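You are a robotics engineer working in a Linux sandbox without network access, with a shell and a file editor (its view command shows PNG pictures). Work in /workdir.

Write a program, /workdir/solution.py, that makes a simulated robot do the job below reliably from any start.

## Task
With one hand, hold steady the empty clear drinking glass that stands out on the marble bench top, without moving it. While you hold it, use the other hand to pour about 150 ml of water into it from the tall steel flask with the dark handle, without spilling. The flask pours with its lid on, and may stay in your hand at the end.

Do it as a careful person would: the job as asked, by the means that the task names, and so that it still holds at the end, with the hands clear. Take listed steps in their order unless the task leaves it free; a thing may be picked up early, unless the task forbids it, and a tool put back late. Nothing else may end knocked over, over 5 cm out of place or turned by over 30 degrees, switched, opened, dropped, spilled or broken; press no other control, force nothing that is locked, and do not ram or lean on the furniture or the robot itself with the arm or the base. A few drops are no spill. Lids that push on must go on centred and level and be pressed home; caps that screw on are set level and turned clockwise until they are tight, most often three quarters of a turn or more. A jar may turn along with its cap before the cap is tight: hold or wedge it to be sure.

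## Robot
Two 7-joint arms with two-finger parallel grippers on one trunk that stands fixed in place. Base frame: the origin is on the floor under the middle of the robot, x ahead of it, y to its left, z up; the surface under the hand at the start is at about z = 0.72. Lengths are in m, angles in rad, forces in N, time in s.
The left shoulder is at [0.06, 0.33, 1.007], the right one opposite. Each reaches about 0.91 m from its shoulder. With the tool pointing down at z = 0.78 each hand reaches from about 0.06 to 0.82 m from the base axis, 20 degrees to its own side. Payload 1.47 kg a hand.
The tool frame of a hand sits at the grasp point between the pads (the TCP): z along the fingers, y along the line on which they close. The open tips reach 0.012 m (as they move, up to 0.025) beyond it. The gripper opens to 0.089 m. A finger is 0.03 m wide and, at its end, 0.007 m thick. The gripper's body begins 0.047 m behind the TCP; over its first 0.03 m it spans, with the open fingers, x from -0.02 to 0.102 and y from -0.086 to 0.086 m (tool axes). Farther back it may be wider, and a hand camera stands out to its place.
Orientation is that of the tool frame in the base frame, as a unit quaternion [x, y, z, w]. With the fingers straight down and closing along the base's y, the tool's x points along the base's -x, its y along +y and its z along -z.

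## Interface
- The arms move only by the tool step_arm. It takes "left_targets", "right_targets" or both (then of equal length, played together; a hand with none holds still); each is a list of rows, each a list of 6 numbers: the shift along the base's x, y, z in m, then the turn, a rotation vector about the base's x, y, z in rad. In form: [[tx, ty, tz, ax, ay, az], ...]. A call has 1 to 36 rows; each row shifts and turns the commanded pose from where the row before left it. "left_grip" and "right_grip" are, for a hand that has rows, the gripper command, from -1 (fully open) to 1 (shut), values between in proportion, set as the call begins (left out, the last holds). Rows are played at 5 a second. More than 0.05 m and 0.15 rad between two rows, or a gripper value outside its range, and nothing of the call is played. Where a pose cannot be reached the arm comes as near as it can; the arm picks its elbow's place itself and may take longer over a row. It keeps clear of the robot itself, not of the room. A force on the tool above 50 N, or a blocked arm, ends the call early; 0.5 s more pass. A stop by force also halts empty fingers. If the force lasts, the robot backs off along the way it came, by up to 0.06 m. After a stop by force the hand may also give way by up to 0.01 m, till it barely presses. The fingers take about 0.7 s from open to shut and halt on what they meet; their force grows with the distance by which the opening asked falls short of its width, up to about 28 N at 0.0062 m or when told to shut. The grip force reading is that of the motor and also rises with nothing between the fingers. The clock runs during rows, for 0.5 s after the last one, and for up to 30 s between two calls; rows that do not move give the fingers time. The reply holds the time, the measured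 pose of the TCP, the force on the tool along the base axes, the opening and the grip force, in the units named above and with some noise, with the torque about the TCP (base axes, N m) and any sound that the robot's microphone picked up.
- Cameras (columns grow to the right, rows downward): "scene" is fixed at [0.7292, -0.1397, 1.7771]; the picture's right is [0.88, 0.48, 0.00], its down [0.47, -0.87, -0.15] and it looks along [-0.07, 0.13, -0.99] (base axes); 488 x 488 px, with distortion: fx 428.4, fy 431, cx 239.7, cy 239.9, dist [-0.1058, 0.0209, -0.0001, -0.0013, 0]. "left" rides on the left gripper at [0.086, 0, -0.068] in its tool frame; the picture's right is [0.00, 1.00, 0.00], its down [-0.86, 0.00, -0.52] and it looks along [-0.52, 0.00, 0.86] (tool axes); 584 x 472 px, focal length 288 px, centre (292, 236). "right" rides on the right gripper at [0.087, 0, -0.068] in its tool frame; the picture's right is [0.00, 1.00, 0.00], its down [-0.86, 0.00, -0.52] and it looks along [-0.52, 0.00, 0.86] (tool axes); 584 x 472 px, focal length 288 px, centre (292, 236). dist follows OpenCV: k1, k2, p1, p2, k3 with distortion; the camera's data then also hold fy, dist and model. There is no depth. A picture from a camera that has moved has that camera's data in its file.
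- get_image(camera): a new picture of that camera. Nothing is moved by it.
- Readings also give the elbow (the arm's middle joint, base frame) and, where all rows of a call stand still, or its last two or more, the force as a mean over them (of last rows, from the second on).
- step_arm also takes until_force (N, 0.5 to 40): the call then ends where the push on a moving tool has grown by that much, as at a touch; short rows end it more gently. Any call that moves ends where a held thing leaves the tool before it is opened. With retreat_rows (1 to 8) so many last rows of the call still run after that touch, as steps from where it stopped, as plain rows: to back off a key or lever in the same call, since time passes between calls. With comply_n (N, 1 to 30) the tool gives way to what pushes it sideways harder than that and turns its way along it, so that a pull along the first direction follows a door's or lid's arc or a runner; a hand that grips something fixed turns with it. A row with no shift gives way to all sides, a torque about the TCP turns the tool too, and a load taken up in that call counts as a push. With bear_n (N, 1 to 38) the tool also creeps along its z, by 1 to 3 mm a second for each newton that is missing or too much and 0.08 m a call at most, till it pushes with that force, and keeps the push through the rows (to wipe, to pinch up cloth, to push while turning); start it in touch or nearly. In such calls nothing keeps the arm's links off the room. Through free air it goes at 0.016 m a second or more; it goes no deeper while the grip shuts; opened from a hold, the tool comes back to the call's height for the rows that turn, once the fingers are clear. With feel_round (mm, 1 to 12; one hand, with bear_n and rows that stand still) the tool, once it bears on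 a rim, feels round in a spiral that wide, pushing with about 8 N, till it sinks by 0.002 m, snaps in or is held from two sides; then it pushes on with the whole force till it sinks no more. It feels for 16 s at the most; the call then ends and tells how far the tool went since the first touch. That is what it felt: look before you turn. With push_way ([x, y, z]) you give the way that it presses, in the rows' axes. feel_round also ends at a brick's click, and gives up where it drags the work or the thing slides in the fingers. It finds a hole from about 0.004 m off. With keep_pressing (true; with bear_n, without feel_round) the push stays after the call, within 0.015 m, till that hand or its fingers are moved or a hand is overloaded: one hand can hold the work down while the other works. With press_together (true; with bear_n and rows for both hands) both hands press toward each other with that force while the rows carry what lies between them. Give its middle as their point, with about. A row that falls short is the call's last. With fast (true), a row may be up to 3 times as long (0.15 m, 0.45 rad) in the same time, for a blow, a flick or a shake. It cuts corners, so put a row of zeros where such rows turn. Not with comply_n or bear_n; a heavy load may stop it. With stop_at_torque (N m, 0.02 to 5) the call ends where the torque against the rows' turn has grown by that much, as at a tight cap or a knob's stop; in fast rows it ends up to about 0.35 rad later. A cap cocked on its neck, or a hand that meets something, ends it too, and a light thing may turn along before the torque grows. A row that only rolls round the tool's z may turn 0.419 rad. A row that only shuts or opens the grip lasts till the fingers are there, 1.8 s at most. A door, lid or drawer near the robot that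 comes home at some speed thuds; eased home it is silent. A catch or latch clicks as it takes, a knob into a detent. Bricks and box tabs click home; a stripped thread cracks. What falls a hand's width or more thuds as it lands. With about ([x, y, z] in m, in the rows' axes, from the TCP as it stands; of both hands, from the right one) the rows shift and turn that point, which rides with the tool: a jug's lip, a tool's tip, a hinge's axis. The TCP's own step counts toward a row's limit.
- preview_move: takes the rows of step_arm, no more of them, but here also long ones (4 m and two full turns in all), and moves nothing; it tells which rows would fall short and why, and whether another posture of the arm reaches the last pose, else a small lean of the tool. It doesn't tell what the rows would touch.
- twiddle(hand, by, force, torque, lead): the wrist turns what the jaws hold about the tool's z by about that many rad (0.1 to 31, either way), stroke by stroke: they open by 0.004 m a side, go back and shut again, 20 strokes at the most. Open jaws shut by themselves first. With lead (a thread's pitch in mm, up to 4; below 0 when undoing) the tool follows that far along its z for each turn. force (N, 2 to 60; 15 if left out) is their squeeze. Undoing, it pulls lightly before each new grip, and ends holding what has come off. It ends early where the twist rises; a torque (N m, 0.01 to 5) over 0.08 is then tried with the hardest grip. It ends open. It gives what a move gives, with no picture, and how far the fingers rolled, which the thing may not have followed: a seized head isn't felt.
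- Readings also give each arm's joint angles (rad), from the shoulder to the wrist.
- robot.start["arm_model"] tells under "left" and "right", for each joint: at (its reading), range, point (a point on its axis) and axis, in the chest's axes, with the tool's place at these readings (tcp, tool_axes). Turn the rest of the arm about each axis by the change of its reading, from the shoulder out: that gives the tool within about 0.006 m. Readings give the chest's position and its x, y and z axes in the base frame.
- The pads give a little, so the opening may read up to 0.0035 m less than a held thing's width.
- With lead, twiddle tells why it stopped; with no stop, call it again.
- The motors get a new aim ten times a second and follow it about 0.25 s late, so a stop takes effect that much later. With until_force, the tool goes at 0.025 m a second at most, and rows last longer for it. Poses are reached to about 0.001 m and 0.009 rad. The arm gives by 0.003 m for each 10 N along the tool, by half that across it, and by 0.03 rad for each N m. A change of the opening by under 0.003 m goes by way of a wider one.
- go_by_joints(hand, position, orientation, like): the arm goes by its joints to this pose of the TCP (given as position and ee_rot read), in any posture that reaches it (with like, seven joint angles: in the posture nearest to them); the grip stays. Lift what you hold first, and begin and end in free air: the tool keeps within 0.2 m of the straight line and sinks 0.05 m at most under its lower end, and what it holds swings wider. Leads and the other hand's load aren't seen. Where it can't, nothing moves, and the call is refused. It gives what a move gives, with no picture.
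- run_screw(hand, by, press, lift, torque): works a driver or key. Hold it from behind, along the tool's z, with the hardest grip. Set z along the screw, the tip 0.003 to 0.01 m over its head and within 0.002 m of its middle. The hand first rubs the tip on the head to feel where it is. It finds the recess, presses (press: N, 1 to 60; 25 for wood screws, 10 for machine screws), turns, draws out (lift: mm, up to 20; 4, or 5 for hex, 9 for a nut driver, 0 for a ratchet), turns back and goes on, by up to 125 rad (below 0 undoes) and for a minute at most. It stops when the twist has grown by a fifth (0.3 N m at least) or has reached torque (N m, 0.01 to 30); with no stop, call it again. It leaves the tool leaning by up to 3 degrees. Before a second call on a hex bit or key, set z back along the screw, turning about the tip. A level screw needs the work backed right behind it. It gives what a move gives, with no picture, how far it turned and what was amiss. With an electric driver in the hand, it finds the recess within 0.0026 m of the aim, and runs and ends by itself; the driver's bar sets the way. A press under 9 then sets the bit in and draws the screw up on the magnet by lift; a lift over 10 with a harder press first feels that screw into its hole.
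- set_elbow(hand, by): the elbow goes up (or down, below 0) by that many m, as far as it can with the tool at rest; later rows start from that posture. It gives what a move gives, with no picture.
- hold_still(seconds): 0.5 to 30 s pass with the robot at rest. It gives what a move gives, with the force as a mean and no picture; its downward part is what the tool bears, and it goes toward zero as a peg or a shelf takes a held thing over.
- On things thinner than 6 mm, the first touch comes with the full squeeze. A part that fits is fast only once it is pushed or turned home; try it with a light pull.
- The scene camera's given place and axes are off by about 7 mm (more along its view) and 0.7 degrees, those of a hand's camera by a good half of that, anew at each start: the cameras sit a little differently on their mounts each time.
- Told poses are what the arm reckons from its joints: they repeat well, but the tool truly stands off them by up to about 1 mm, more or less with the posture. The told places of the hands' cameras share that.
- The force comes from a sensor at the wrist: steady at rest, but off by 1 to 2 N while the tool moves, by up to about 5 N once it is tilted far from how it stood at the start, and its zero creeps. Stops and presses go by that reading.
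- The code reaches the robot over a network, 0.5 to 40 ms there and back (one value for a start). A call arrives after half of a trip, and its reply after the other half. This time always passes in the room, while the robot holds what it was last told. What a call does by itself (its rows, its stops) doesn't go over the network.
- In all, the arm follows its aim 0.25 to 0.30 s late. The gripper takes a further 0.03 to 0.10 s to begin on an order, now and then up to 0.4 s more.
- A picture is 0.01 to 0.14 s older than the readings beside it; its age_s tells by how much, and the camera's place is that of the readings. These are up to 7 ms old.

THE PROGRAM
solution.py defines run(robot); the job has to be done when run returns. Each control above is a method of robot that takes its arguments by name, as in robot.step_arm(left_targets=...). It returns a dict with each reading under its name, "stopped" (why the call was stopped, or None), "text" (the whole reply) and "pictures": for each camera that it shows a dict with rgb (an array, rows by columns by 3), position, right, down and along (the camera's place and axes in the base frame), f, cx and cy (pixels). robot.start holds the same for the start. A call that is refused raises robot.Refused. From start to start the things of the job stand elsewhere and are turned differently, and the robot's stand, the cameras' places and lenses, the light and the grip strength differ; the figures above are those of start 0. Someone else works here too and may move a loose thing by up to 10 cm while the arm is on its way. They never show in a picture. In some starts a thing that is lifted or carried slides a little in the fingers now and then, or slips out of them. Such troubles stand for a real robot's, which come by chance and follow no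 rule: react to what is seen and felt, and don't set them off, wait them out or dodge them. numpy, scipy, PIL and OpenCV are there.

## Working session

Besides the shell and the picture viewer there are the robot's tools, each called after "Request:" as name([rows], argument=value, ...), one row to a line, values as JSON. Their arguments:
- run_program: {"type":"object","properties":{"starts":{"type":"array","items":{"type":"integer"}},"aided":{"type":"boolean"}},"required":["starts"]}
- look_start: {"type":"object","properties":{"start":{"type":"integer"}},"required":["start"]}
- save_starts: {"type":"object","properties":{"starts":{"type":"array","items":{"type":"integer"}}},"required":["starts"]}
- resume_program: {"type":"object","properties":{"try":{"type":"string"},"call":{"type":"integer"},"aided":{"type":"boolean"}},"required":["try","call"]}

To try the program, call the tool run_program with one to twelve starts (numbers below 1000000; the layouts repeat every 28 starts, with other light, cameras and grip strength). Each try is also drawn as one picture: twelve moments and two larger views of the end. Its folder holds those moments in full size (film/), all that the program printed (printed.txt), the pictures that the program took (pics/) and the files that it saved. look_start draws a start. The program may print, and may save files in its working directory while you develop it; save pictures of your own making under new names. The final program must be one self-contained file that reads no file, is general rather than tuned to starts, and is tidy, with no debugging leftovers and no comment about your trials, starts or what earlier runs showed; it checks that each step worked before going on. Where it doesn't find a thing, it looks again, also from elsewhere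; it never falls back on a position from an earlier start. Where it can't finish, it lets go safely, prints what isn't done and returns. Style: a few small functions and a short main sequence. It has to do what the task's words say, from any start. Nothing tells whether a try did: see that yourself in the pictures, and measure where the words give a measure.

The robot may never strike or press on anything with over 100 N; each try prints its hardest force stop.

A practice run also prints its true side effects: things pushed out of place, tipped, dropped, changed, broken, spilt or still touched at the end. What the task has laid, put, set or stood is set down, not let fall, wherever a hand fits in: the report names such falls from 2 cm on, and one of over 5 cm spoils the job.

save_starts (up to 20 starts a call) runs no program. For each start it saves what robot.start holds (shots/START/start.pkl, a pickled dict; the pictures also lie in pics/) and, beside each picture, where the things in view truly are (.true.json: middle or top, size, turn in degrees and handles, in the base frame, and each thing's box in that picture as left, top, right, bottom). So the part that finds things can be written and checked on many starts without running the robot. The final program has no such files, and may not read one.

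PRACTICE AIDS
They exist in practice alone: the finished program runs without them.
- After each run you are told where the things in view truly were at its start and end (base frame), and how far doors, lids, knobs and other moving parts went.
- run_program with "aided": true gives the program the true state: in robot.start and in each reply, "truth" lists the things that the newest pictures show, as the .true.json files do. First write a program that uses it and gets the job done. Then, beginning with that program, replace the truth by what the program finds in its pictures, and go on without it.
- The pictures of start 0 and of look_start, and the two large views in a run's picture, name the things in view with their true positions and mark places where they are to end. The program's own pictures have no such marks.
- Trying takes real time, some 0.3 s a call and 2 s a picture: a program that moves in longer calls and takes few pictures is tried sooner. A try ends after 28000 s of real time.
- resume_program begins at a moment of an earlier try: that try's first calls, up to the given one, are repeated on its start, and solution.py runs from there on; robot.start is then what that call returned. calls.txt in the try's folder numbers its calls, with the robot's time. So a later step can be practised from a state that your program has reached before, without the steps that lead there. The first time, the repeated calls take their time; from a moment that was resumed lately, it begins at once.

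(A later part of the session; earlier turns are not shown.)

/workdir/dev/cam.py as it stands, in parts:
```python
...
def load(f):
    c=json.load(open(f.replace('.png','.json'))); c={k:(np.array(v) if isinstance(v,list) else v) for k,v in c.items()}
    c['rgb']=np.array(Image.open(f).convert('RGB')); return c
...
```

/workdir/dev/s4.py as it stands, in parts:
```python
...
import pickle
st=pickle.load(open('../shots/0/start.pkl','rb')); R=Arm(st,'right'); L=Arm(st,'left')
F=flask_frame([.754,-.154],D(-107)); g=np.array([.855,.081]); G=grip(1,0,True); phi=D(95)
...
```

View /workdir/dev/m.png

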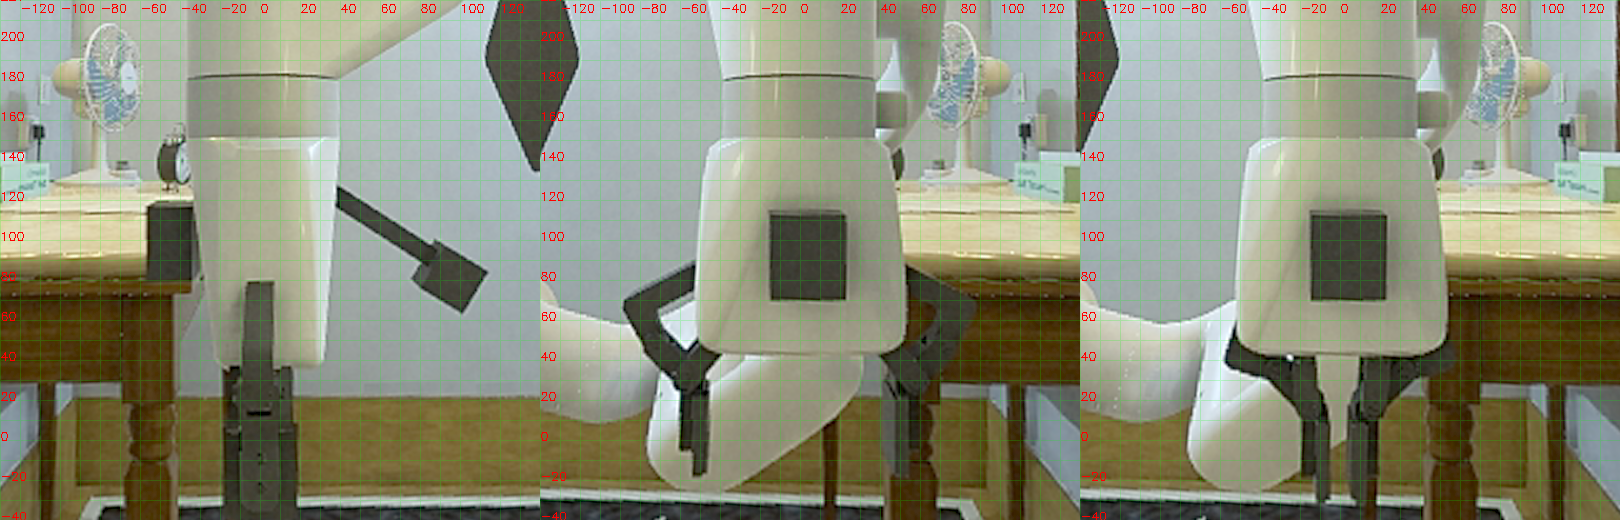

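```bash
cd /workdir/dev; df -h /workdir | tail -1; cat > p1_geom.py <<'E'
"""Hold the drinking glass with the left hand and pour 150 ml into it from the flask with the right.

The flask is held by the outer bar of its handle, one finger through the loop, so that a roll of the
wrist pours. Where the handle can't be taken that way, the flask is first turned and set down again.
The amount is read from the water level in the left hand's camera.
"""
import cv2
import numpy as np
from scipy import ndimage
from scipy.spatial.transform import Rotation

DEG = np.pi / 180
UP = np.array([0.0, 0.0, 1.0])
BENCH_Z = 0.72

# The flask in its own frame: origin under its axis, x toward the handle.
BODY_RADIUS, LID_RADIUS, LID_TOP = 0.056, 0.0585, 0.314
BAR_X, BAR_THICKNESS = 0.099, 0.010
SPOUT = np.array([-0.074, 0.0, 0.29])
FLASK_BALLS = np.array([[0, 0, z, 0.062] for z in np.linspace(0.04, 0.28, 6)]
                       + [[0.088, 0, z, 0.026] for z in (0.16, 0.21, 0.265)] + [[-0.06, 0, 0.28, 0.02]])

# The glass in its own frame: origin under its axis.
GLASS_HEIGHT, RIM_RADIUS, FOOT_RADIUS = 0.132, 0.0355, 0.028
GLASS_BALLS = np.array([[0, 0, z, 0.042] for z in (0.03, 0.07, 0.11)])

# Boxes (low corner, high corner) that the arms keep out of, wide enough for any stand of the robot.
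ROOM = np.array([
    [[0.18, -2.0, 0.0], [2.0, 0.5, BENCH_Z + 0.005]],  # bench
    [[1.01, -2.0, 0.0], [2.0, 2.0, 3.0]],  # wall
    [[0.45, 0.365, 0.0], [2.0, 2.0, 1.04]],  # dressing table
    [[0.55, 0.5, 0.0], [2.0, 2.0, 3.0]],  # things on it
    [[0.70, -2.0, 0.0], [2.0, -0.48, 0.97]],  # television stand
    [[0.60, -2.0, 0.0], [2.0, -0.58, 0.97]],
    [[0.75, -2.0, 0.0], [2.0, -0.70, 3.0]],  # television
    [[0.40, -2.0, 0.0], [2.0, -0.75, 0.85]],  # cup
    [[-1.0, -0.04, 0.0], [-0.07, 0.04, 3.0]],  # the robot's mast
    [[-1.0, -0.6, 0.0], [0.2, 0.6, 0.75]],  # the robot's plate
])


class Trouble(Exception):
    """A step did not work."""


# ---------------------------------------------------------------- geometry

def unit(v):
    return np.asarray(v, float) / np.linalg.norm(v, axis=-1, keepdims=True)


def heading(angle):
    return np.array([np.cos(angle), np.sin(angle), 0.0])


def turn(vector):
    return Rotation.from_rotvec(vector).as_matrix()


def rotvec(R):
    return Rotation.from_matrix(R).as_rotvec()


def frame(R, p):
    T = np.eye(4)
    T[:3, :3], T[:3, 3] = R, p
    return T


def standing(x, y, yaw=0.0, z=BENCH_Z):
    return frame(turn(UP * yaw), [x, y, z])


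def yaw_of(T):
    return np.arctan2(T[1, 0], T[0, 0])


def placed(T, points):
    return np.asarray(points) @ T[:3, :3].T + T[:3, 3]


def placed_balls(T, balls):
    return np.column_stack([placed(T, balls[:, :3]), balls[:, 3]])


def shifted(T, shift):
    return frame(T[:3, :3], T[:3, 3] + shift)


def backed(T, distance):
    return shifted(T, -distance * T[:3, 2])


def tipped(flask, angle, about):
    """The flask tipped toward its spout round one of its own points."""
    R = turn([0, -angle, 0])
    return flask @ frame(R, about - R @ about)


def tool_axes(yaw, pitch, camera_up=True):
    z = heading(yaw) * np.cos(pitch) - UP * np.sin(pitch)
    x = (heading(yaw) * np.sin(pitch) + UP * np.cos(pitch)) * (1 if camera_up else -1)
    return np.column_stack([x, np.cross(z, x), z])


def difference(A, B):
    """Shift and rotation vector that take pose A to pose B."""
    return B[:3, 3] - A[:3, 3], rotvec(B[:3, :3] @ A[:3, :3].T)


def near(A, B, distance, angle):
    shift, twist = difference(A, B)
    return np.linalg.norm(shift) < distance and np.linalg.norm(twist) < angle


def densify(poses, step=0.04, angle=0.15):
    dense = [poses[0]]
    for A, B in zip(poses, poses[1:]):
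        shift, twist = difference(A, B)
        n = int(max(np.linalg.norm(shift) / step, np.linalg.norm(twist) / angle)) + 1
        dense += [frame(turn(twist * k / n) @ A[:3, :3], A[:3, 3] + shift * k / n) for k in range(1, n + 1)]
    return dense


def ball_gap(balls, others):
    """Least clearance between each set of balls (..., n, 4) and the other balls (m, 4)."""
    if not len(others):
        return np.full(balls.shape[:-2], np.inf)
    apart = np.linalg.norm(balls[..., None, :3] - others[:, :3], axis=-1)
    return (apart - others[:, 3] - balls[..., None, 3]).min((-2, -1))


def box_gap(balls, boxes):
    centres = balls[..., None, :3]
    outside = np.maximum(boxes[:, 0] - centres, centres - boxes[:, 1]).clip(0)
    return (np.linalg.norm(outside, axis=-1) - balls[..., None, 3]).min((-2, -1))


# ---------------------------------------------------------------- arm model

class Arm:
    """Kinematics and clearance of one arm, for many postures (rows of Q) at once."""

    LINKS = 12  # the first balls cover the arm, the rest the gripper
    TOOL_BALLS = np.array([
        [0, 0, -0.247, 0.052], [0, 0, -0.2, 0.045], [0, 0, -0.155, 0.047], [-0.01, 0, -0.105, 0.05],
        [0, 0.03, -0.07, 0.03], [0, -0.03, -0.07, 0.03], [0.09, 0, -0.081, 0.022],
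        [0, 0.068, -0.062, 0.02], [0, -0.068, -0.062, 0.02], [0, 0.05, -0.005, 0.02], [0, -0.05, -0.005, 0.02]])

    def __init__(self, start, hand):
        model = start["arm_model"][hand]
        chest = frame(np.array(start["chest axes"]).T, start["chest position"])
        self.zero = np.array(model["at"])
        self.low, self.high = np.array(model["range"]).T
        self.points = placed(chest, model["point"])
        self.axes = unit(model["axis"]) @ chest[:3, :3].T
        self.skews = np.array([np.cross(np.eye(3), axis) for axis in self.axes])
        self.tcp = placed(chest, model["tcp"])
        self.tool = turn(rotvec(chest[:3, :3] @ np.array(model["tool_axes"]).T))
        self.column = np.array([[*(self.points[0] - drop * UP), 0.075] for drop in (0, 0.1, 0.2)])

    def forward(self, Q):
        """Place and axes of the tool, and a point and the direction of each joint's axis."""
        R, t = np.tile(np.eye(3), (len(Q), 1, 1)), np.zeros((len(Q), 3))
        points, axes = np.empty((len(Q), 7, 3)), np.empty((len(Q), 7, 3))
        for i, K in enumerate(self.skews):
            points[:, i], axes[:, i] = R @ self.points[i] + t, R @ self.axes[i]
            angle = (Q[:, i] - self.zero[i])[:, None, None]
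            R = R @ (np.eye(3) + np.sin(angle) * K + (1 - np.cos(angle)) * (K @ K))
            t = points[:, i] - R @ self.points[i]
        return R @ self.tcp + t, R @ self.tool, points, axes

    def solve(self, Q, T, rounds):
        """Least-motion steps toward pose T: postures, which of them got there, their distance from a singularity."""
        for k in range(rounds + 1):
            p, R, points, axes = self.forward(Q)
            twist = 0.5 * np.cross(R.transpose(0, 2, 1), T[:3, :3].T).sum(1)
            miss = np.hstack([T[:3, 3] - p, 0.3 * twist])
            J = np.concatenate([np.cross(axes, p[:, None] - points), 0.3 * axes], 2)
            JJ = J.transpose(0, 2, 1) @ J
            if k < rounds:
                dq = (J @ np.linalg.solve(JJ + 3e-4 * np.eye(6), miss[..., None]))[..., 0]
                Q = np.clip(Q + dq / np.maximum(1, np.abs(dq).max(1, keepdims=True) / 0.4), self.low, self.high)
        reached = (np.linalg.norm(miss, axis=1) < 0.002) & (np.einsum("nij,ij->n", R, T[:3, :3]) > 2.9)
        return Q, reached, np.sqrt(np.abs(np.linalg.eigvalsh(JJ)[:, 0]))

    def postures(self, T):
        """Distinct postures that reach pose T."""
        seeds = np.random.default_rng(0).uniform(np.maximum(self.low, -2.8), np.minimum(self.high, 2.8), (240, 7))
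        Q, reached, _ = self.solve(seeds, T, 30)
        Q = Q[reached]
        return Q[np.unique(np.round(Q / 0.25), axis=0, return_index=True)[1]]

    def balls(self, Q):
        p, R, points, axes = self.forward(Q)
        shoulder, upper, elbow, wrist = (points[:, i] for i in (1, 2, 3, 4))
        links = [((shoulder + upper) / 2, 0.06), (upper, 0.06)]
        links += [(elbow + side * 0.045 * axes[:, 3], 0.06) for side in (-1, 1)]
        links += [(elbow + part * (wrist - elbow), 0.06) for part in (0.25, 0.5)]
        links += [(wrist + part * (elbow - wrist) + side * 0.045 * axes[:, 5], 0.05) for part in (0.25, 0) for side in (-1, 1)]
        centres = np.concatenate([np.stack([centre for centre, _ in links], 1),
                                  p[:, None] + self.TOOL_BALLS[:, :3] @ R.transpose(0, 2, 1)], 1)
        radii = np.r_[[radius for _, radius in links], self.TOOL_BALLS[:, 3]]
        return np.concatenate([centres, np.broadcast_to(radii[:, None], (len(Q), len(radii), 1))], 2)

    def gap(self, Q, things, handled=()):
        """Clearance from the room, the arm's own body and things; only the gripper may come near what is handled."""
        balls = self.balls(Q)
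        hand, upper = balls[:, self.LINKS:, None], balls[:, None, :5]
        folded = (np.linalg.norm(hand[..., :3] - upper[..., :3], axis=3) - hand[..., 3] - upper[..., 3]).min((1, 2))
        return np.minimum.reduce([box_gap(balls, ROOM), ball_gap(balls[:, 6:], self.column), folded,
                                  ball_gap(balls, things), ball_gap(balls[:, :self.LINKS], handled)])

    def follow(self, Q, poses, things, handled=None, ease=1.0):
        """Tracks along the poses from each posture that gets through, easiest first, and their ease (0 to 1).

        Ease is the least of the margins from joint stops, singularities and obstacles on the way."""
        tracks, ease = np.empty((len(Q), 0, 7)), np.broadcast_to(ease, len(Q))
        for k, T in enumerate(poses):
            if not len(Q):
                break
            Q, reached, agility = self.solve(Q, T, 3)
            stops = np.minimum(Q - self.low, self.high - Q).min(1)
            gap = self.gap(Q, things, handled[k] if handled else ())
            ease = np.minimum.reduce([ease, stops / 0.4, agility / 0.06, gap / 0.03])
            keep = reached & (ease > 0)
            tracks, ease, Q = np.concatenate([tracks, Q[:, None]], 1)[keep], ease[keep], Q[keep]
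        order = np.argsort(-ease, kind="stable")
        return tracks[order], ease[order]

    def route(self, start, goal, things):
        """Closely spaced postures on a short clear way from start to goal, or None."""
        need = min(0.04, *self.gap(np.array([start, goal]), things)) - 0.004
        rng = np.random.default_rng(0)
        ways = [[start, goal]]
        for spread, corners in ((0.3, 1), (0.6, 1), (0.5, 2), (1.0, 1), (0.9, 2)):
            bends = np.linspace(start, goal, corners + 2)[1:-1] + rng.normal(0, spread, (80, corners, 7))
            bends = bends.clip(self.low + 0.2, self.high - 0.2)
            bends = bends[(self.gap(bends.reshape(-1, 7), things) > need + 0.01).reshape(80, -1).all(1)]
            ways += sorted(([start, *bend, goal] for bend in bends), key=lambda way: np.abs(np.diff(way, axis=0)).sum())
        for way in ways:
            Q = np.vstack([np.linspace(a, b, int(np.abs(b - a).max() / 0.05) + 2) for a, b in zip(way, way[1:])])
            if self.gap(Q[::4], things).min() > need and self.gap(Q, things).min() > need:
                return Q
        return None
E
cat > s5.py <<'E'
from p1_geom import *
import pickle
np.set_printoptions(precision=1,suppress=True,linewidth=220)
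st=pickle.load(open('../shots/0/start.pkl','rb')); R=Arm(st,'right'); L=Arm(st,'left')
def grip(side,z,pitch=0): return backed(frame(tool_axes(side*np.pi/2,pitch),[BAR_X,0,z]),0.013)
none=np.zeros((0,4))
yaws=[-210,-195,-180,-165,-150,-135,-120,-105,-60,-45,-30,-15,0,15,30]
print(' '*20,yaws)
for x in (0.42,0.5,0.58,0.66):
  for y in(-0.35,-0.25,-0.15):
    rows=[]
    for A,side in((R,1),(R,-1),(L,-1)):
        row=[]
        for yaw in yaws:
            F=standing(x,y,yaw*DEG); G=grip(side,0.21 if side==1 else 0.24)
            up=shifted(tipped(F,20*DEG,np.array([-0.052,0,0])),UP*0.04)
            P=densify([backed(F@G,0.13),F@G,up@G])
            tr,e=A.follow(A.postures(P[0]),P,none); row.append(int(e[0]*9.9) if len(e) else 0)
        rows.append(''.join(map(str,row)).replace('0','.'))
    print(x,y,rows)
E
time python3 s5.py
```

```text
/dev/vda        252G  1.6G   80G   2% /
                     [-210, -195, -180, -165, -150, -135, -120, -105, -60, -45, -30, -15, 0, 15, 30]
0.42 -0.35 ['99997...99992..', '99996......9998', '...........9999']
0.42 -0.25 ['.99994..59999..', '79996.......996', '..........89999']
0.42 -0.15 ['..998754.69998.', '199993.......79', '..........99999']
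0.5 -0.35 ['799993..995....', '9998........999', '............999']
0.5 -0.25 ['.99998..8999...', '9999.........99', '...........9999']
0.5 -0.15 ['..79996.4999...', '6999..........9', '...........9999']
0.58 -0.35 ['.99999..7......', '996..........99', '.............79']
0.58 -0.25 ['..99999.999....', '999..........59', '............899']
0.58 -0.15 ['...99999999....', '999...........7', '............999']
0.66 -0.35 ['..999996.......', '92...........69', '...............']
0.66 -0.25 ['..69999791.....', '99............9', '.............59']
0.66 -0.15 ['...99999994....', '991............', '.............99']
real	0m15.481s
user	0m15.426s
sys	0m0.160s
```

```bash
cd /workdir; ls -la . dev runs; cat dev/p1_geom.py
```

```text
.:
total 40
drwxr-xr-x  7 agent agent 4096 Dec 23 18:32 .
drwxr-xr-x 22 root  root  4096 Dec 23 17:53 ..
drwxr-xr-x  2 agent agent 4096 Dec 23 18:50 dev
drwxr-xr-x  2 agent agent 4096 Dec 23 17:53 pics
drwxr-xr-x  9 agent agent 4096 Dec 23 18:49 runs
drwxr-xr-x 42 agent agent 4096 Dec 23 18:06 shots
-rw-r--r--  1 agent agent 9434 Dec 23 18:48 solution.py
drwxr-xr-x  3 agent agent 4096 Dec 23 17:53 start0

dev:
total 11252
drwxr-xr-x 2 agent agent    4096 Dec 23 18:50 .
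drwxr-xr-x 7 agent agent    4096 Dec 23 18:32 ..
-rw-r--r-- 1 agent agent    8859 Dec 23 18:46 b0.py
-rw-r--r-- 1 agent agent    3557 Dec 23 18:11 base.py
-rw-r--r-- 1 agent agent    2806 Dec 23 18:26 bot0.py
-rw-r--r-- 1 agent agent     737 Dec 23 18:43 c1.py
-rw-r--r-- 1 agent agent    2083 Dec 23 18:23 cam.py
-rw-r--r-- 1 agent agent    1023 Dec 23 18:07 e1.py
-rw-r--r-- 1 agent agent    1092 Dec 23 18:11 e2.py
-rw-r--r-- 1 agent agent     949 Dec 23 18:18 e3.py
-rw-r--r-- 1 agent agent    1734 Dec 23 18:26 e4.py
-rw-r--r-- 1 agent agent     470 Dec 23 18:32 e5.py
-rw-r--r-- 1 agent agent     575 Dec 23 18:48 e6.py
-rw-r--r-- 1 agent agent     370 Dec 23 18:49 g1.py
-rw-r--r-- 1 agent agent     724 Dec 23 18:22 k1.py
-rw-r--r-- 1 agent agent    6053 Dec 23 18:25 kin.py
-rw-r--r-- 1 agent agent     847 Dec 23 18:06 list.py
-rw-r--r-- 1 agent agent  904839 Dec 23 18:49 m.png
-rw-r--r-- 1 agent agent     512 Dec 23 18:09 mont.py
-rw-r--r-- 1 agent agent   11025 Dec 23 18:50 p1_geom.py
-rw-r--r-- 1 agent agent     574 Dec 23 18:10 r1.py
-rw-r--r-- 1 agent agent     280 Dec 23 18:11 r2.py
-rw-r--r-- 1 agent agent     402 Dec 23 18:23 r3.py
-rw-r--r-- 1 agent agent    1761 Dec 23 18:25 s1.py
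-rw-r--r-- 1 agent agent     430 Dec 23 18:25 s2.py
-rw-r--r-- 1 agent agent     493 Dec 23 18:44 s3.py
-rw-r--r-- 1 agent agent    1810 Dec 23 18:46 s4.py
-rw-r--r-- 1 agent agent     919 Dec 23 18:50 s5.py
-rw-r--r-- 1 agent agent 5229121 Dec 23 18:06 sheet0.png
-rw-r--r-- 1 agent agent 5250393 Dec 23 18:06 sheet1.png
-rw-r--r-- 1 agent agent     806 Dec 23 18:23 t1.py

runs:
total 36
drwxr-xr-x 9 agent agent 4096 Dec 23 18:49 .
drwxr-xr-x 7 agent agent 4096 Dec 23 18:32 ..
drwxr-xr-x 4 agent agent 4096 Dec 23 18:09 003_start0
drwxr-xr-x 4 agent agent 4096 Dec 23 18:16 004_start0
drwxr-xr-x 4 agent agent 4096 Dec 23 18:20 005_start0
drwxr-xr-x 4 agent agent 4096 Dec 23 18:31 006_start0
drwxr-xr-x 4 agent agent 4096 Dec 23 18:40 007_start0
drwxr-xr-x 4 agent agent 4096 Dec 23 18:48 008_start0
drwxr-xr-x 4 agent agent 4096 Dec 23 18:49 009_start0
"""Hold the drinking glass with the left hand and pour 150 ml into it from the flask with the right.

The flask is held by the outer bar of its handle, one finger through the loop, so that a roll of the
wrist pours. Where the handle can't be taken that way, the flask is first turned and set down again.
The amount is read from the water level in the left hand's camera.
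"""
import cv2
import numpy as np
from scipy import ndimage
from scipy.spatial.transform import Rotation

DEG = np.pi / 180
UP = np.array([0.0, 0.0, 1.0])
BENCH_Z = 0.72

# The flask in its own frame: origin under its axis, x toward the handle.
BODY_RADIUS, LID_RADIUS, LID_TOP = 0.056, 0.0585, 0.314
BAR_X, BAR_THICKNESS = 0.099, 0.010
SPOUT = np.array([-0.074, 0.0, 0.29])
FLASK_BALLS = np.array([[0, 0, z, 0.062] for z in np.linspace(0.04, 0.28, 6)]
                       + [[0.088, 0, z, 0.026] for z in (0.16, 0.21, 0.265)] + [[-0.06, 0, 0.28, 0.02]])

# The glass in its own frame: origin under its axis.
GLASS_HEIGHT, RIM_RADIUS, FOOT_RADIUS = 0.132, 0.0355, 0.028
GLASS_BALLS = np.array([[0, 0, z, 0.042] for z in (0.03, 0.07, 0.11)])

# Boxes (low corner, high corner) that the arms keep out of, wide enough for any stand of the robot.
ROOM = np.array([
    [[0.18, -2.0, 0.0], [2.0, 0.5, BENCH_Z + 0.005]],  # bench
    [[1.01, -2.0, 0.0], [2.0, 2.0, 3.0]],  # wall
    [[0.45, 0.365, 0.0], [2.0, 2.0, 1.04]],  # dressing table
    [[0.55, 0.5, 0.0], [2.0, 2.0, 3.0]],  # things on it
    [[0.70, -2.0, 0.0], [2.0, -0.48, 0.97]],  # television stand
    [[0.60, -2.0, 0.0], [2.0, -0.58, 0.97]],
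    [[0.75, -2.0, 0.0], [2.0, -0.70, 3.0]],  # television
    [[0.40, -2.0, 0.0], [2.0, -0.75, 0.85]],  # cup
    [[-1.0, -0.04, 0.0], [-0.07, 0.04, 3.0]],  # the robot's mast
    [[-1.0, -0.6, 0.0], [0.2, 0.6, 0.75]],  # the robot's plate
])


class Trouble(Exception):
    """A step did not work."""


# ---------------------------------------------------------------- geometry

def unit(v):
    return np.asarray(v, float) / np.linalg.norm(v, axis=-1, keepdims=True)


def heading(angle):
    return np.array([np.cos(angle), np.sin(angle), 0.0])


def turn(vector):
    return Rotation.from_rotvec(vector).as_matrix()


def rotvec(R):
    return Rotation.from_matrix(R).as_rotvec()


def frame(R, p):
    T = np.eye(4)
    T[:3, :3], T[:3, 3] = R, p
    return T


def standing(x, y, yaw=0.0, z=BENCH_Z):
    return frame(turn(UP * yaw), [x, y, z])


def yaw_of(T):
    return np.arctan2(T[1, 0], T[0, 0])


def placed(T, points):
    return np.asarray(points) @ T[:3, :3].T + T[:3, 3]


def placed_balls(T, balls):
    return np.column_stack([placed(T, balls[:, :3]), balls[:, 3]])


def shifted(T, shift):
    return frame(T[:3, :3], T[:3, 3] + shift)


def backed(T, distance):
    return shifted(T, -distance * T[:3, 2])


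def tipped(flask, angle, about):
    """The flask tipped toward its spout round one of its own points."""
    R = turn([0, -angle, 0])
    return flask @ frame(R, about - R @ about)


def tool_axes(yaw, pitch, camera_up=True):
    z = heading(yaw) * np.cos(pitch) - UP * np.sin(pitch)
    x = (heading(yaw) * np.sin(pitch) + UP * np.cos(pitch)) * (1 if camera_up else -1)
    return np.column_stack([x, np.cross(z, x), z])


def difference(A, B):
    """Shift and rotation vector that take pose A to pose B."""
    return B[:3, 3] - A[:3, 3], rotvec(B[:3, :3] @ A[:3, :3].T)


def near(A, B, distance, angle):
    shift, twist = difference(A, B)
    return np.linalg.norm(shift) < distance and np.linalg.norm(twist) < angle


def densify(poses, step=0.04, angle=0.15):
    dense = [poses[0]]
    for A, B in zip(poses, poses[1:]):
        shift, twist = difference(A, B)
        n = int(max(np.linalg.norm(shift) / step, np.linalg.norm(twist) / angle)) + 1
        dense += [frame(turn(twist * k / n) @ A[:3, :3], A[:3, 3] + shift * k / n) for k in range(1, n + 1)]
    return dense


def ball_gap(balls, others):
    """Least clearance between each set of balls (..., n, 4) and the other balls (m, 4)."""
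    if not len(others):
        return np.full(balls.shape[:-2], np.inf)
    apart = np.linalg.norm(balls[..., None, :3] - others[:, :3], axis=-1)
    return (apart - others[:, 3] - balls[..., None, 3]).min((-2, -1))


def box_gap(balls, boxes):
    centres = balls[..., None, :3]
    outside = np.maximum(boxes[:, 0] - centres, centres - boxes[:, 1]).clip(0)
    return (np.linalg.norm(outside, axis=-1) - balls[..., None, 3]).min((-2, -1))


# ---------------------------------------------------------------- arm model

class Arm:
    """Kinematics and clearance of one arm, for many postures (rows of Q) at once."""

    LINKS = 12  # the first balls cover the arm, the rest the gripper
    TOOL_BALLS = np.array([
        [0, 0, -0.247, 0.052], [0, 0, -0.2, 0.045], [0, 0, -0.155, 0.047], [-0.01, 0, -0.105, 0.05],
        [0, 0.03, -0.07, 0.03], [0, -0.03, -0.07, 0.03], [0.09, 0, -0.081, 0.022],
        [0, 0.068, -0.062, 0.02], [0, -0.068, -0.062, 0.02], [0, 0.05, -0.005, 0.02], [0, -0.05, -0.005, 0.02]])

    def __init__(self, start, hand):
        model = start["arm_model"][hand]
        chest = frame(np.array(start["chest axes"]).T, start["chest position"])
        self.zero = np.array(model["at"])
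        self.low, self.high = np.array(model["range"]).T
        self.points = placed(chest, model["point"])
        self.axes = unit(model["axis"]) @ chest[:3, :3].T
        self.skews = np.array([np.cross(np.eye(3), axis) for axis in self.axes])
        self.tcp = placed(chest, model["tcp"])
        self.tool = turn(rotvec(chest[:3, :3] @ np.array(model["tool_axes"]).T))
        self.column = np.array([[*(self.points[0] - drop * UP), 0.075] for drop in (0, 0.1, 0.2)])

    def forward(self, Q):
        """Place and axes of the tool, and a point and the direction of each joint's axis."""
        R, t = np.tile(np.eye(3), (len(Q), 1, 1)), np.zeros((len(Q), 3))
        points, axes = np.empty((len(Q), 7, 3)), np.empty((len(Q), 7, 3))
        for i, K in enumerate(self.skews):
            points[:, i], axes[:, i] = R @ self.points[i] + t, R @ self.axes[i]
            angle = (Q[:, i] - self.zero[i])[:, None, None]
            R = R @ (np.eye(3) + np.sin(angle) * K + (1 - np.cos(angle)) * (K @ K))
            t = points[:, i] - R @ self.points[i]
        return R @ self.tcp + t, R @ self.tool, points, axes

    def solve(self, Q, T, rounds):
        """Least-motion steps toward pose T: postures, which of them got there, their distance from a singularity."""
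        for k in range(rounds + 1):
            p, R, points, axes = self.forward(Q)
            twist = 0.5 * np.cross(R.transpose(0, 2, 1), T[:3, :3].T).sum(1)
            miss = np.hstack([T[:3, 3] - p, 0.3 * twist])
            J = np.concatenate([np.cross(axes, p[:, None] - points), 0.3 * axes], 2)
            JJ = J.transpose(0, 2, 1) @ J
            if k < rounds:
                dq = (J @ np.linalg.solve(JJ + 3e-4 * np.eye(6), miss[..., None]))[..., 0]
                Q = np.clip(Q + dq / np.maximum(1, np.abs(dq).max(1, keepdims=True) / 0.4), self.low, self.high)
        reached = (np.linalg.norm(miss, axis=1) < 0.002) & (np.einsum("nij,ij->n", R, T[:3, :3]) > 2.9)
        return Q, reached, np.sqrt(np.abs(np.linalg.eigvalsh(JJ)[:, 0]))

    def postures(self, T):
        """Distinct postures that reach pose T."""
        seeds = np.random.default_rng(0).uniform(np.maximum(self.low, -2.8), np.minimum(self.high, 2.8), (240, 7))
        Q, reached, _ = self.solve(seeds, T, 30)
        Q = Q[reached]
        return Q[np.unique(np.round(Q / 0.25), axis=0, return_index=True)[1]]

    def balls(self, Q):
        p, R, points, axes = self.forward(Q)
        shoulder, upper, elbow, wrist = (points[:, i] for i in (1, 2, 3, 4))
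        links = [((shoulder + upper) / 2, 0.06), (upper, 0.06)]
        links += [(elbow + side * 0.045 * axes[:, 3], 0.06) for side in (-1, 1)]
        links += [(elbow + part * (wrist - elbow), 0.06) for part in (0.25, 0.5)]
        links += [(wrist + part * (elbow - wrist) + side * 0.045 * axes[:, 5], 0.05) for part in (0.25, 0) for side in (-1, 1)]
        centres = np.concatenate([np.stack([centre for centre, _ in links], 1),
                                  p[:, None] + self.TOOL_BALLS[:, :3] @ R.transpose(0, 2, 1)], 1)
        radii = np.r_[[radius for _, radius in links], self.TOOL_BALLS[:, 3]]
        return np.concatenate([centres, np.broadcast_to(radii[:, None], (len(Q), len(radii), 1))], 2)

    def gap(self, Q, things, handled=()):
        """Clearance from the room, the arm's own body and things; only the gripper may come near what is handled."""
        balls = self.balls(Q)
        hand, upper = balls[:, self.LINKS:, None], balls[:, None, :5]
        folded = (np.linalg.norm(hand[..., :3] - upper[..., :3], axis=3) - hand[..., 3] - upper[..., 3]).min((1, 2))
        return np.minimum.reduce([box_gap(balls, ROOM), ball_gap(balls[:, 6:], self.column), folded,
                                  ball_gap(balls, things), ball_gap(balls[:, :self.LINKS], handled)])

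    def follow(self, Q, poses, things, handled=None, ease=1.0):
        """Tracks along the poses from each posture that gets through, easiest first, and their ease (0 to 1).

        Ease is the least of the margins from joint stops, singularities and obstacles on the way."""
        tracks, ease = np.empty((len(Q), 0, 7)), np.broadcast_to(ease, len(Q))
        for k, T in enumerate(poses):
            if not len(Q):
                break
            Q, reached, agility = self.solve(Q, T, 3)
            stops = np.minimum(Q - self.low, self.high - Q).min(1)
            gap = self.gap(Q, things, handled[k] if handled else ())
            ease = np.minimum.reduce([ease, stops / 0.4, agility / 0.06, gap / 0.03])
            keep = reached & (ease > 0)
            tracks, ease, Q = np.concatenate([tracks, Q[:, None]], 1)[keep], ease[keep], Q[keep]
        order = np.argsort(-ease, kind="stable")
        return tracks[order], ease[order]

    def route(self, start, goal, things):
        """Closely spaced postures on a short clear way from start to goal, or None."""
        need = min(0.04, *self.gap(np.array([start, goal]), things)) - 0.004
        rng = np.random.default_rng(0)
        ways = [[start, goal]]
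        for spread, corners in ((0.3, 1), (0.6, 1), (0.5, 2), (1.0, 1), (0.9, 2)):
            bends = np.linspace(start, goal, corners + 2)[1:-1] + rng.normal(0, spread, (80, corners, 7))
            bends = bends.clip(self.low + 0.2, self.high - 0.2)
            bends = bends[(self.gap(bends.reshape(-1, 7), things) > need + 0.01).reshape(80, -1).all(1)]
            ways += sorted(([start, *bend, goal] for bend in bends), key=lambda way: np.abs(np.diff(way, axis=0)).sum())
        for way in ways:
            Q = np.vstack([np.linspace(a, b, int(np.abs(b - a).max() / 0.05) + 2) for a, b in zip(way, way[1:])])
            if self.gap(Q[::4], things).min() > need and self.gap(Q, things).min() > need:
                return Q
        return None
```

```bash
cd /workdir/dev; cat bot0.py; cat e4.py; cat s5.py; cat cam.py
```

```text
D=np.radians
np.set_printoptions(precision=3,suppress=True,linewidth=200)
def column(xy,z0,z1,r): return np.array([[xy[0],xy[1],z,r] for z in np.linspace(z0,z1,5)])
def flask_frame(xy,yaw): return frame(turn(UP*yaw),np.r_[xy[:2],BENCH_Z])
def grip(side,pitch,up,z=0.21,back=0.01):
    T=frame(tool_axes(side*np.pi/2,pitch,up),[0.099,0,z]); return backed(T,back)
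SP=np.array([-0.074,0,0.29])
def pour(g,phi,tilt,dz=0,back=0):
    Rm=turn(UP*(phi+np.pi))@turn([0,-tilt,0]); return frame(Rm,np.r_[g[:2],0.875+dz]-back*heading(phi)-Rm@SP)
def lean(F,a):
    e=np.array([-0.052,0,0]); Rm=turn([0,-a,0]); return F@frame(Rm,e-Rm@e)
class Bot:
    def __init__(s,robot):
        s.r=robot; s.last=robot.start
        s.arm={h:Arm(robot.start,h) for h in('left','right')}
    def pose(s,h): return frame(Rotation.from_quat(s.last[h+'_ee_rot']).as_matrix(),s.last[h+'_position'])
    def q(s,h): return np.array(s.last[h+'_joint angles'])
    def move(s,h,poses,step=0.02,angle=0.08,**kw):
        P=densify([s.pose(h)]+list(poses),step,angle)
        rows=[[float(x) for x in np.r_[B[:3,3]-A[:3,3],rotvec(B[:3,:3]@A[:3,:3].T)]] for A,B in zip(P,P[1:])]
        while rows:
            s.last=s.r.step_arm(**{h+'_targets':rows[:36]},**kw); rows=rows[36:]
            if s.last['stopped']: print('stopped',s.last['stopped']); break
        E=s.pose(h); e=np.linalg.norm(E[:3,3]-P[-1][:3,3]); a=np.linalg.norm(rotvec(E[:3,:3]@P[-1][:3,:3].T))
        if e>0.004 or a>0.03: print('miss',e,a,s.last['text'])
        return s.last
    def joints(s,h,q):
        p,R,_,_=s.arm[h].forward(q[None])
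        s.last=s.r.go_by_joints(hand=h,position=p[0].tolist(),orientation=Rotation.from_matrix(R[0]).as_quat().tolist(),like=q.tolist())
        print('joints',h,q,s.q(h),s.last['stopped'])
    def grip(s,h,g): s.last=s.r.step_arm(**{h+'_targets':[[0]*6]*3,h+'_grip':g})
    def pic(s,c): return s.r.get_image(camera=c)['pictures'][c]
    def best(s,h,poses,things):
        A=s.arm[h]; tr,e=A.follow(A.postures(poses[0],400),densify(poses),things); q0=s.q(h)
        sc=[min(ei,A.gap(np.linspace(q0,t[0],25),things).min()/0.04)-0.03*np.linalg.norm(t[0]-q0) for t,ei in zip(tr,e)]
        k=int(np.argmax(sc)); print('plan',len(tr),e[k],sc[k],tr[k,0],tr[k,-1]); return tr[k]
def rep(b,tag,h='right',cam='scene',secs=1):
    r=b.r.hold_still(seconds=secs); b.last=r
    s=f"{tag} t {r['clock']} p {r[h+'_position']} F {r[h+'_mean force']} M {r[h+'_moment']} w {r[h+'_width']} {r[h+'_grip_force']}"
    if cam:
        T={t['name']:t for t in b.r.get_image(camera=cam)['truth']}
        f=T.get('steel flask',{})
        s+=f" | {[v for k,v in f.items() if k not in('name','size','box','handles')]} glass {[(k,v) for k,v in T.get('drinking glass',{}).items() if k not in('name','size','box','yaw','foot_top_z')]}"
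    print(s)
def run(robot):
    b=Bot(robot)
    T={t['name']:t for t in robot.start['truth']}
    F=flask_frame(T['flask lid']['centre'],D(T['steel flask']['yaw'])); g=np.array(T['drinking glass']['centre'][:2])
    gl=column(g,.75,.82,.036); fl=column(F[:2,3],.78,.98,.06)
    G=grip(1,0,True); phi=D(95)
    path=[backed(F@G,0.15),F@G,lean(F,D(25))@G,shifted(lean(F,D(25))@G,[0,0,0.03]),pour(g,phi,D(45),0.10,0.12)@G,pour(g,phi,D(60),0.03,0.02)@G,pour(g,phi,D(70),0,0.01)@G,pour(g,phi,D(88),0,0.01)@G]
    tr=b.best('right',path,gl); b.joints('right',tr[0])
    H=backed(frame(tool_axes(D(-25),D(30),False),np.r_[g,0.815]),0.008)
    tr2=b.best('left',[shifted(backed(H,0.12),[0,0,0.03]),backed(H,0.08),H],fl); b.joints('left',tr2[0])
    b.pic('left')
    b.move('left',[backed(H,0.08),H],step=0.01)
    b.pic('left')
    b.grip('left',-0.4)
    rep(b,'glass','left'); b.pic('left')
    b.move('right',[backed(F@G,0.06)],right_grip=0.25)
    b.move('right',[F@G],step=0.01)
    b.grip('right',1); rep(b,'shut')
    b.move('right',[lean(F,D(a))@G for a in range(5,26,5)],step=0.01); rep(b,'lean')
    b.move('right',path[3:4],step=0.01); rep(b,'lift'); b.pic('right')
    b.move('right',path[4:5]); rep(b,'45')
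    b.move('right',path[5:6],step=0.01,angle=0.04); rep(b,'60'); b.pic('left'); print(b.q('right'))
    for a in range(62,84,2):
        b.move('right',[pour(g,phi,D(a),max(0,(70-a)*0.003),0.01)@G],step=0.01,angle=0.02)
        rep(b,str(a),cam='left')
        if a==62: f0=b.last['right_mean force'][2]
        if b.last['right_mean force'][2]-f0>1.3: break
    print(b.last['text'])
    rep(b,'x',cam='left');rep(b,'x',cam='scene')
    b.move('right',path[5:6],step=0.01,angle=0.06); rep(b,'60',cam='left',secs=3); b.pic('right')
from p1_geom import *
import pickle
np.set_printoptions(precision=1,suppress=True,linewidth=220)
st=pickle.load(open('../shots/0/start.pkl','rb')); R=Arm(st,'right'); L=Arm(st,'left')
def grip(side,z,pitch=0): return backed(frame(tool_axes(side*np.pi/2,pitch),[BAR_X,0,z]),0.013)
none=np.zeros((0,4))
yaws=[-210,-195,-180,-165,-150,-135,-120,-105,-60,-45,-30,-15,0,15,30]
print(' '*20,yaws)
for x in (0.42,0.5,0.58,0.66):
  for y in(-0.35,-0.25,-0.15):
    rows=[]
    for A,side in((R,1),(R,-1),(L,-1)):
        row=[]
        for yaw in yaws:
            F=standing(x,y,yaw*DEG); G=grip(side,0.21 if side==1 else 0.24)
            up=shifted(tipped(F,20*DEG,np.array([-0.052,0,0])),UP*0.04)
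            P=densify([backed(F@G,0.13),F@G,up@G])
            tr,e=A.follow(A.postures(P[0]),P,none); row.append(int(e[0]*9.9) if len(e) else 0)
        rows.append(''.join(map(str,row)).replace('0','.'))
    print(x,y,rows)
import json,numpy as np,cv2
from PIL import Image
def load(f):
    c=json.load(open(f.replace('.png','.json'))); c={k:(np.array(v) if isinstance(v,list) else v) for k,v in c.items()}
    c['rgb']=np.array(Image.open(f).convert('RGB')); return c
def project(c,P):
    d=np.asarray(P,float)-c['position']; z=d@c['along']; x=d@c['right']/z; y=d@c['down']/z
    if 'dist' in c:
        k1,k2,p1,p2,k3=c['dist']; r=x*x+y*y; g=1+r*(k1+r*(k2+r*k3))
        x,y=x*g+2*p1*x*y+p2*(r+2*x*x),y*g+p1*(r+2*y*y)+2*p2*x*y
    return np.stack([c['cx']+c['f']*x,c['cy']+c.get('fy',c['f'])*y],-1)
def rect(c,o,u,v,ur,vr,res,grid=0.01,gamma=0.6,lab=2):
    U=np.arange(ur[0],ur[1],res);V=np.arange(vr[1],vr[0],-res)
    P=np.array(o)+U[None,:,None]*np.array(u)+V[:,None,None]*np.array(v)
    m=project(c,P).astype(np.float32)
    im=cv2.remap(c['rgb'],m[...,0],m[...,1],cv2.INTER_CUBIC)
    im=(255*(im/255.)**gamma).astype(np.uint8)
    ov=im.copy()
    for k in range(int(np.ceil(ur[0]/grid)),int(ur[1]/grid)+1):
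        x=int(round((k*grid-ur[0])/res)); cv2.line(ov,(x,0),(x,9999),(0,255,0),1)
        if k%lab==0: cv2.putText(im,f'{k*grid*1000:.0f}',(x,12),0,0.4,(255,0,0)); cv2.putText(ov,f'{k*grid*1000:.0f}',(x,12),0,0.4,(255,0,0))
    for k in range(int(np.ceil(vr[0]/grid)),int(vr[1]/grid)+1):
        y=int(round((vr[1]-k*grid)/res)); cv2.line(ov,(0,y),(9999,y),(0,255,0),1)
        if k%lab==0: cv2.putText(im,f'{k*grid*1000:.0f}',(0,y),0,0.4,(255,0,0)); cv2.putText(ov,f'{k*grid*1000:.0f}',(0,y),0,0.4,(255,0,0))
    return cv2.addWeighted(im,0.8,ov,0.2,0)
def ray(c,uv):
    uv=np.asarray(uv,float).reshape(-1,1,2)
    K=np.array([[c['f'],0,c['cx']],[0,c.get('fy',c['f']),c['cy']],[0,0,1]])
    n=cv2.undistortPoints(uv,K,np.array(c.get('dist',np.zeros(5)),float)).reshape(-1,2)
    d=n[:,:1]*c['right']+n[:,1:]*c['down']+c['along']
    return d/np.linalg.norm(d,axis=1,keepdims=True)
def tri(obs):
    A=0;b=0
    for c,uv in obs:
        d=ray(c,uv)[0];M=np.eye(3)-np.outer(d,d);A=A+M;b=b+M@c['position']
    p=np.linalg.solve(A,b); return p,[np.round(project(c,p)-uv,1) for c,uv in obs]
```

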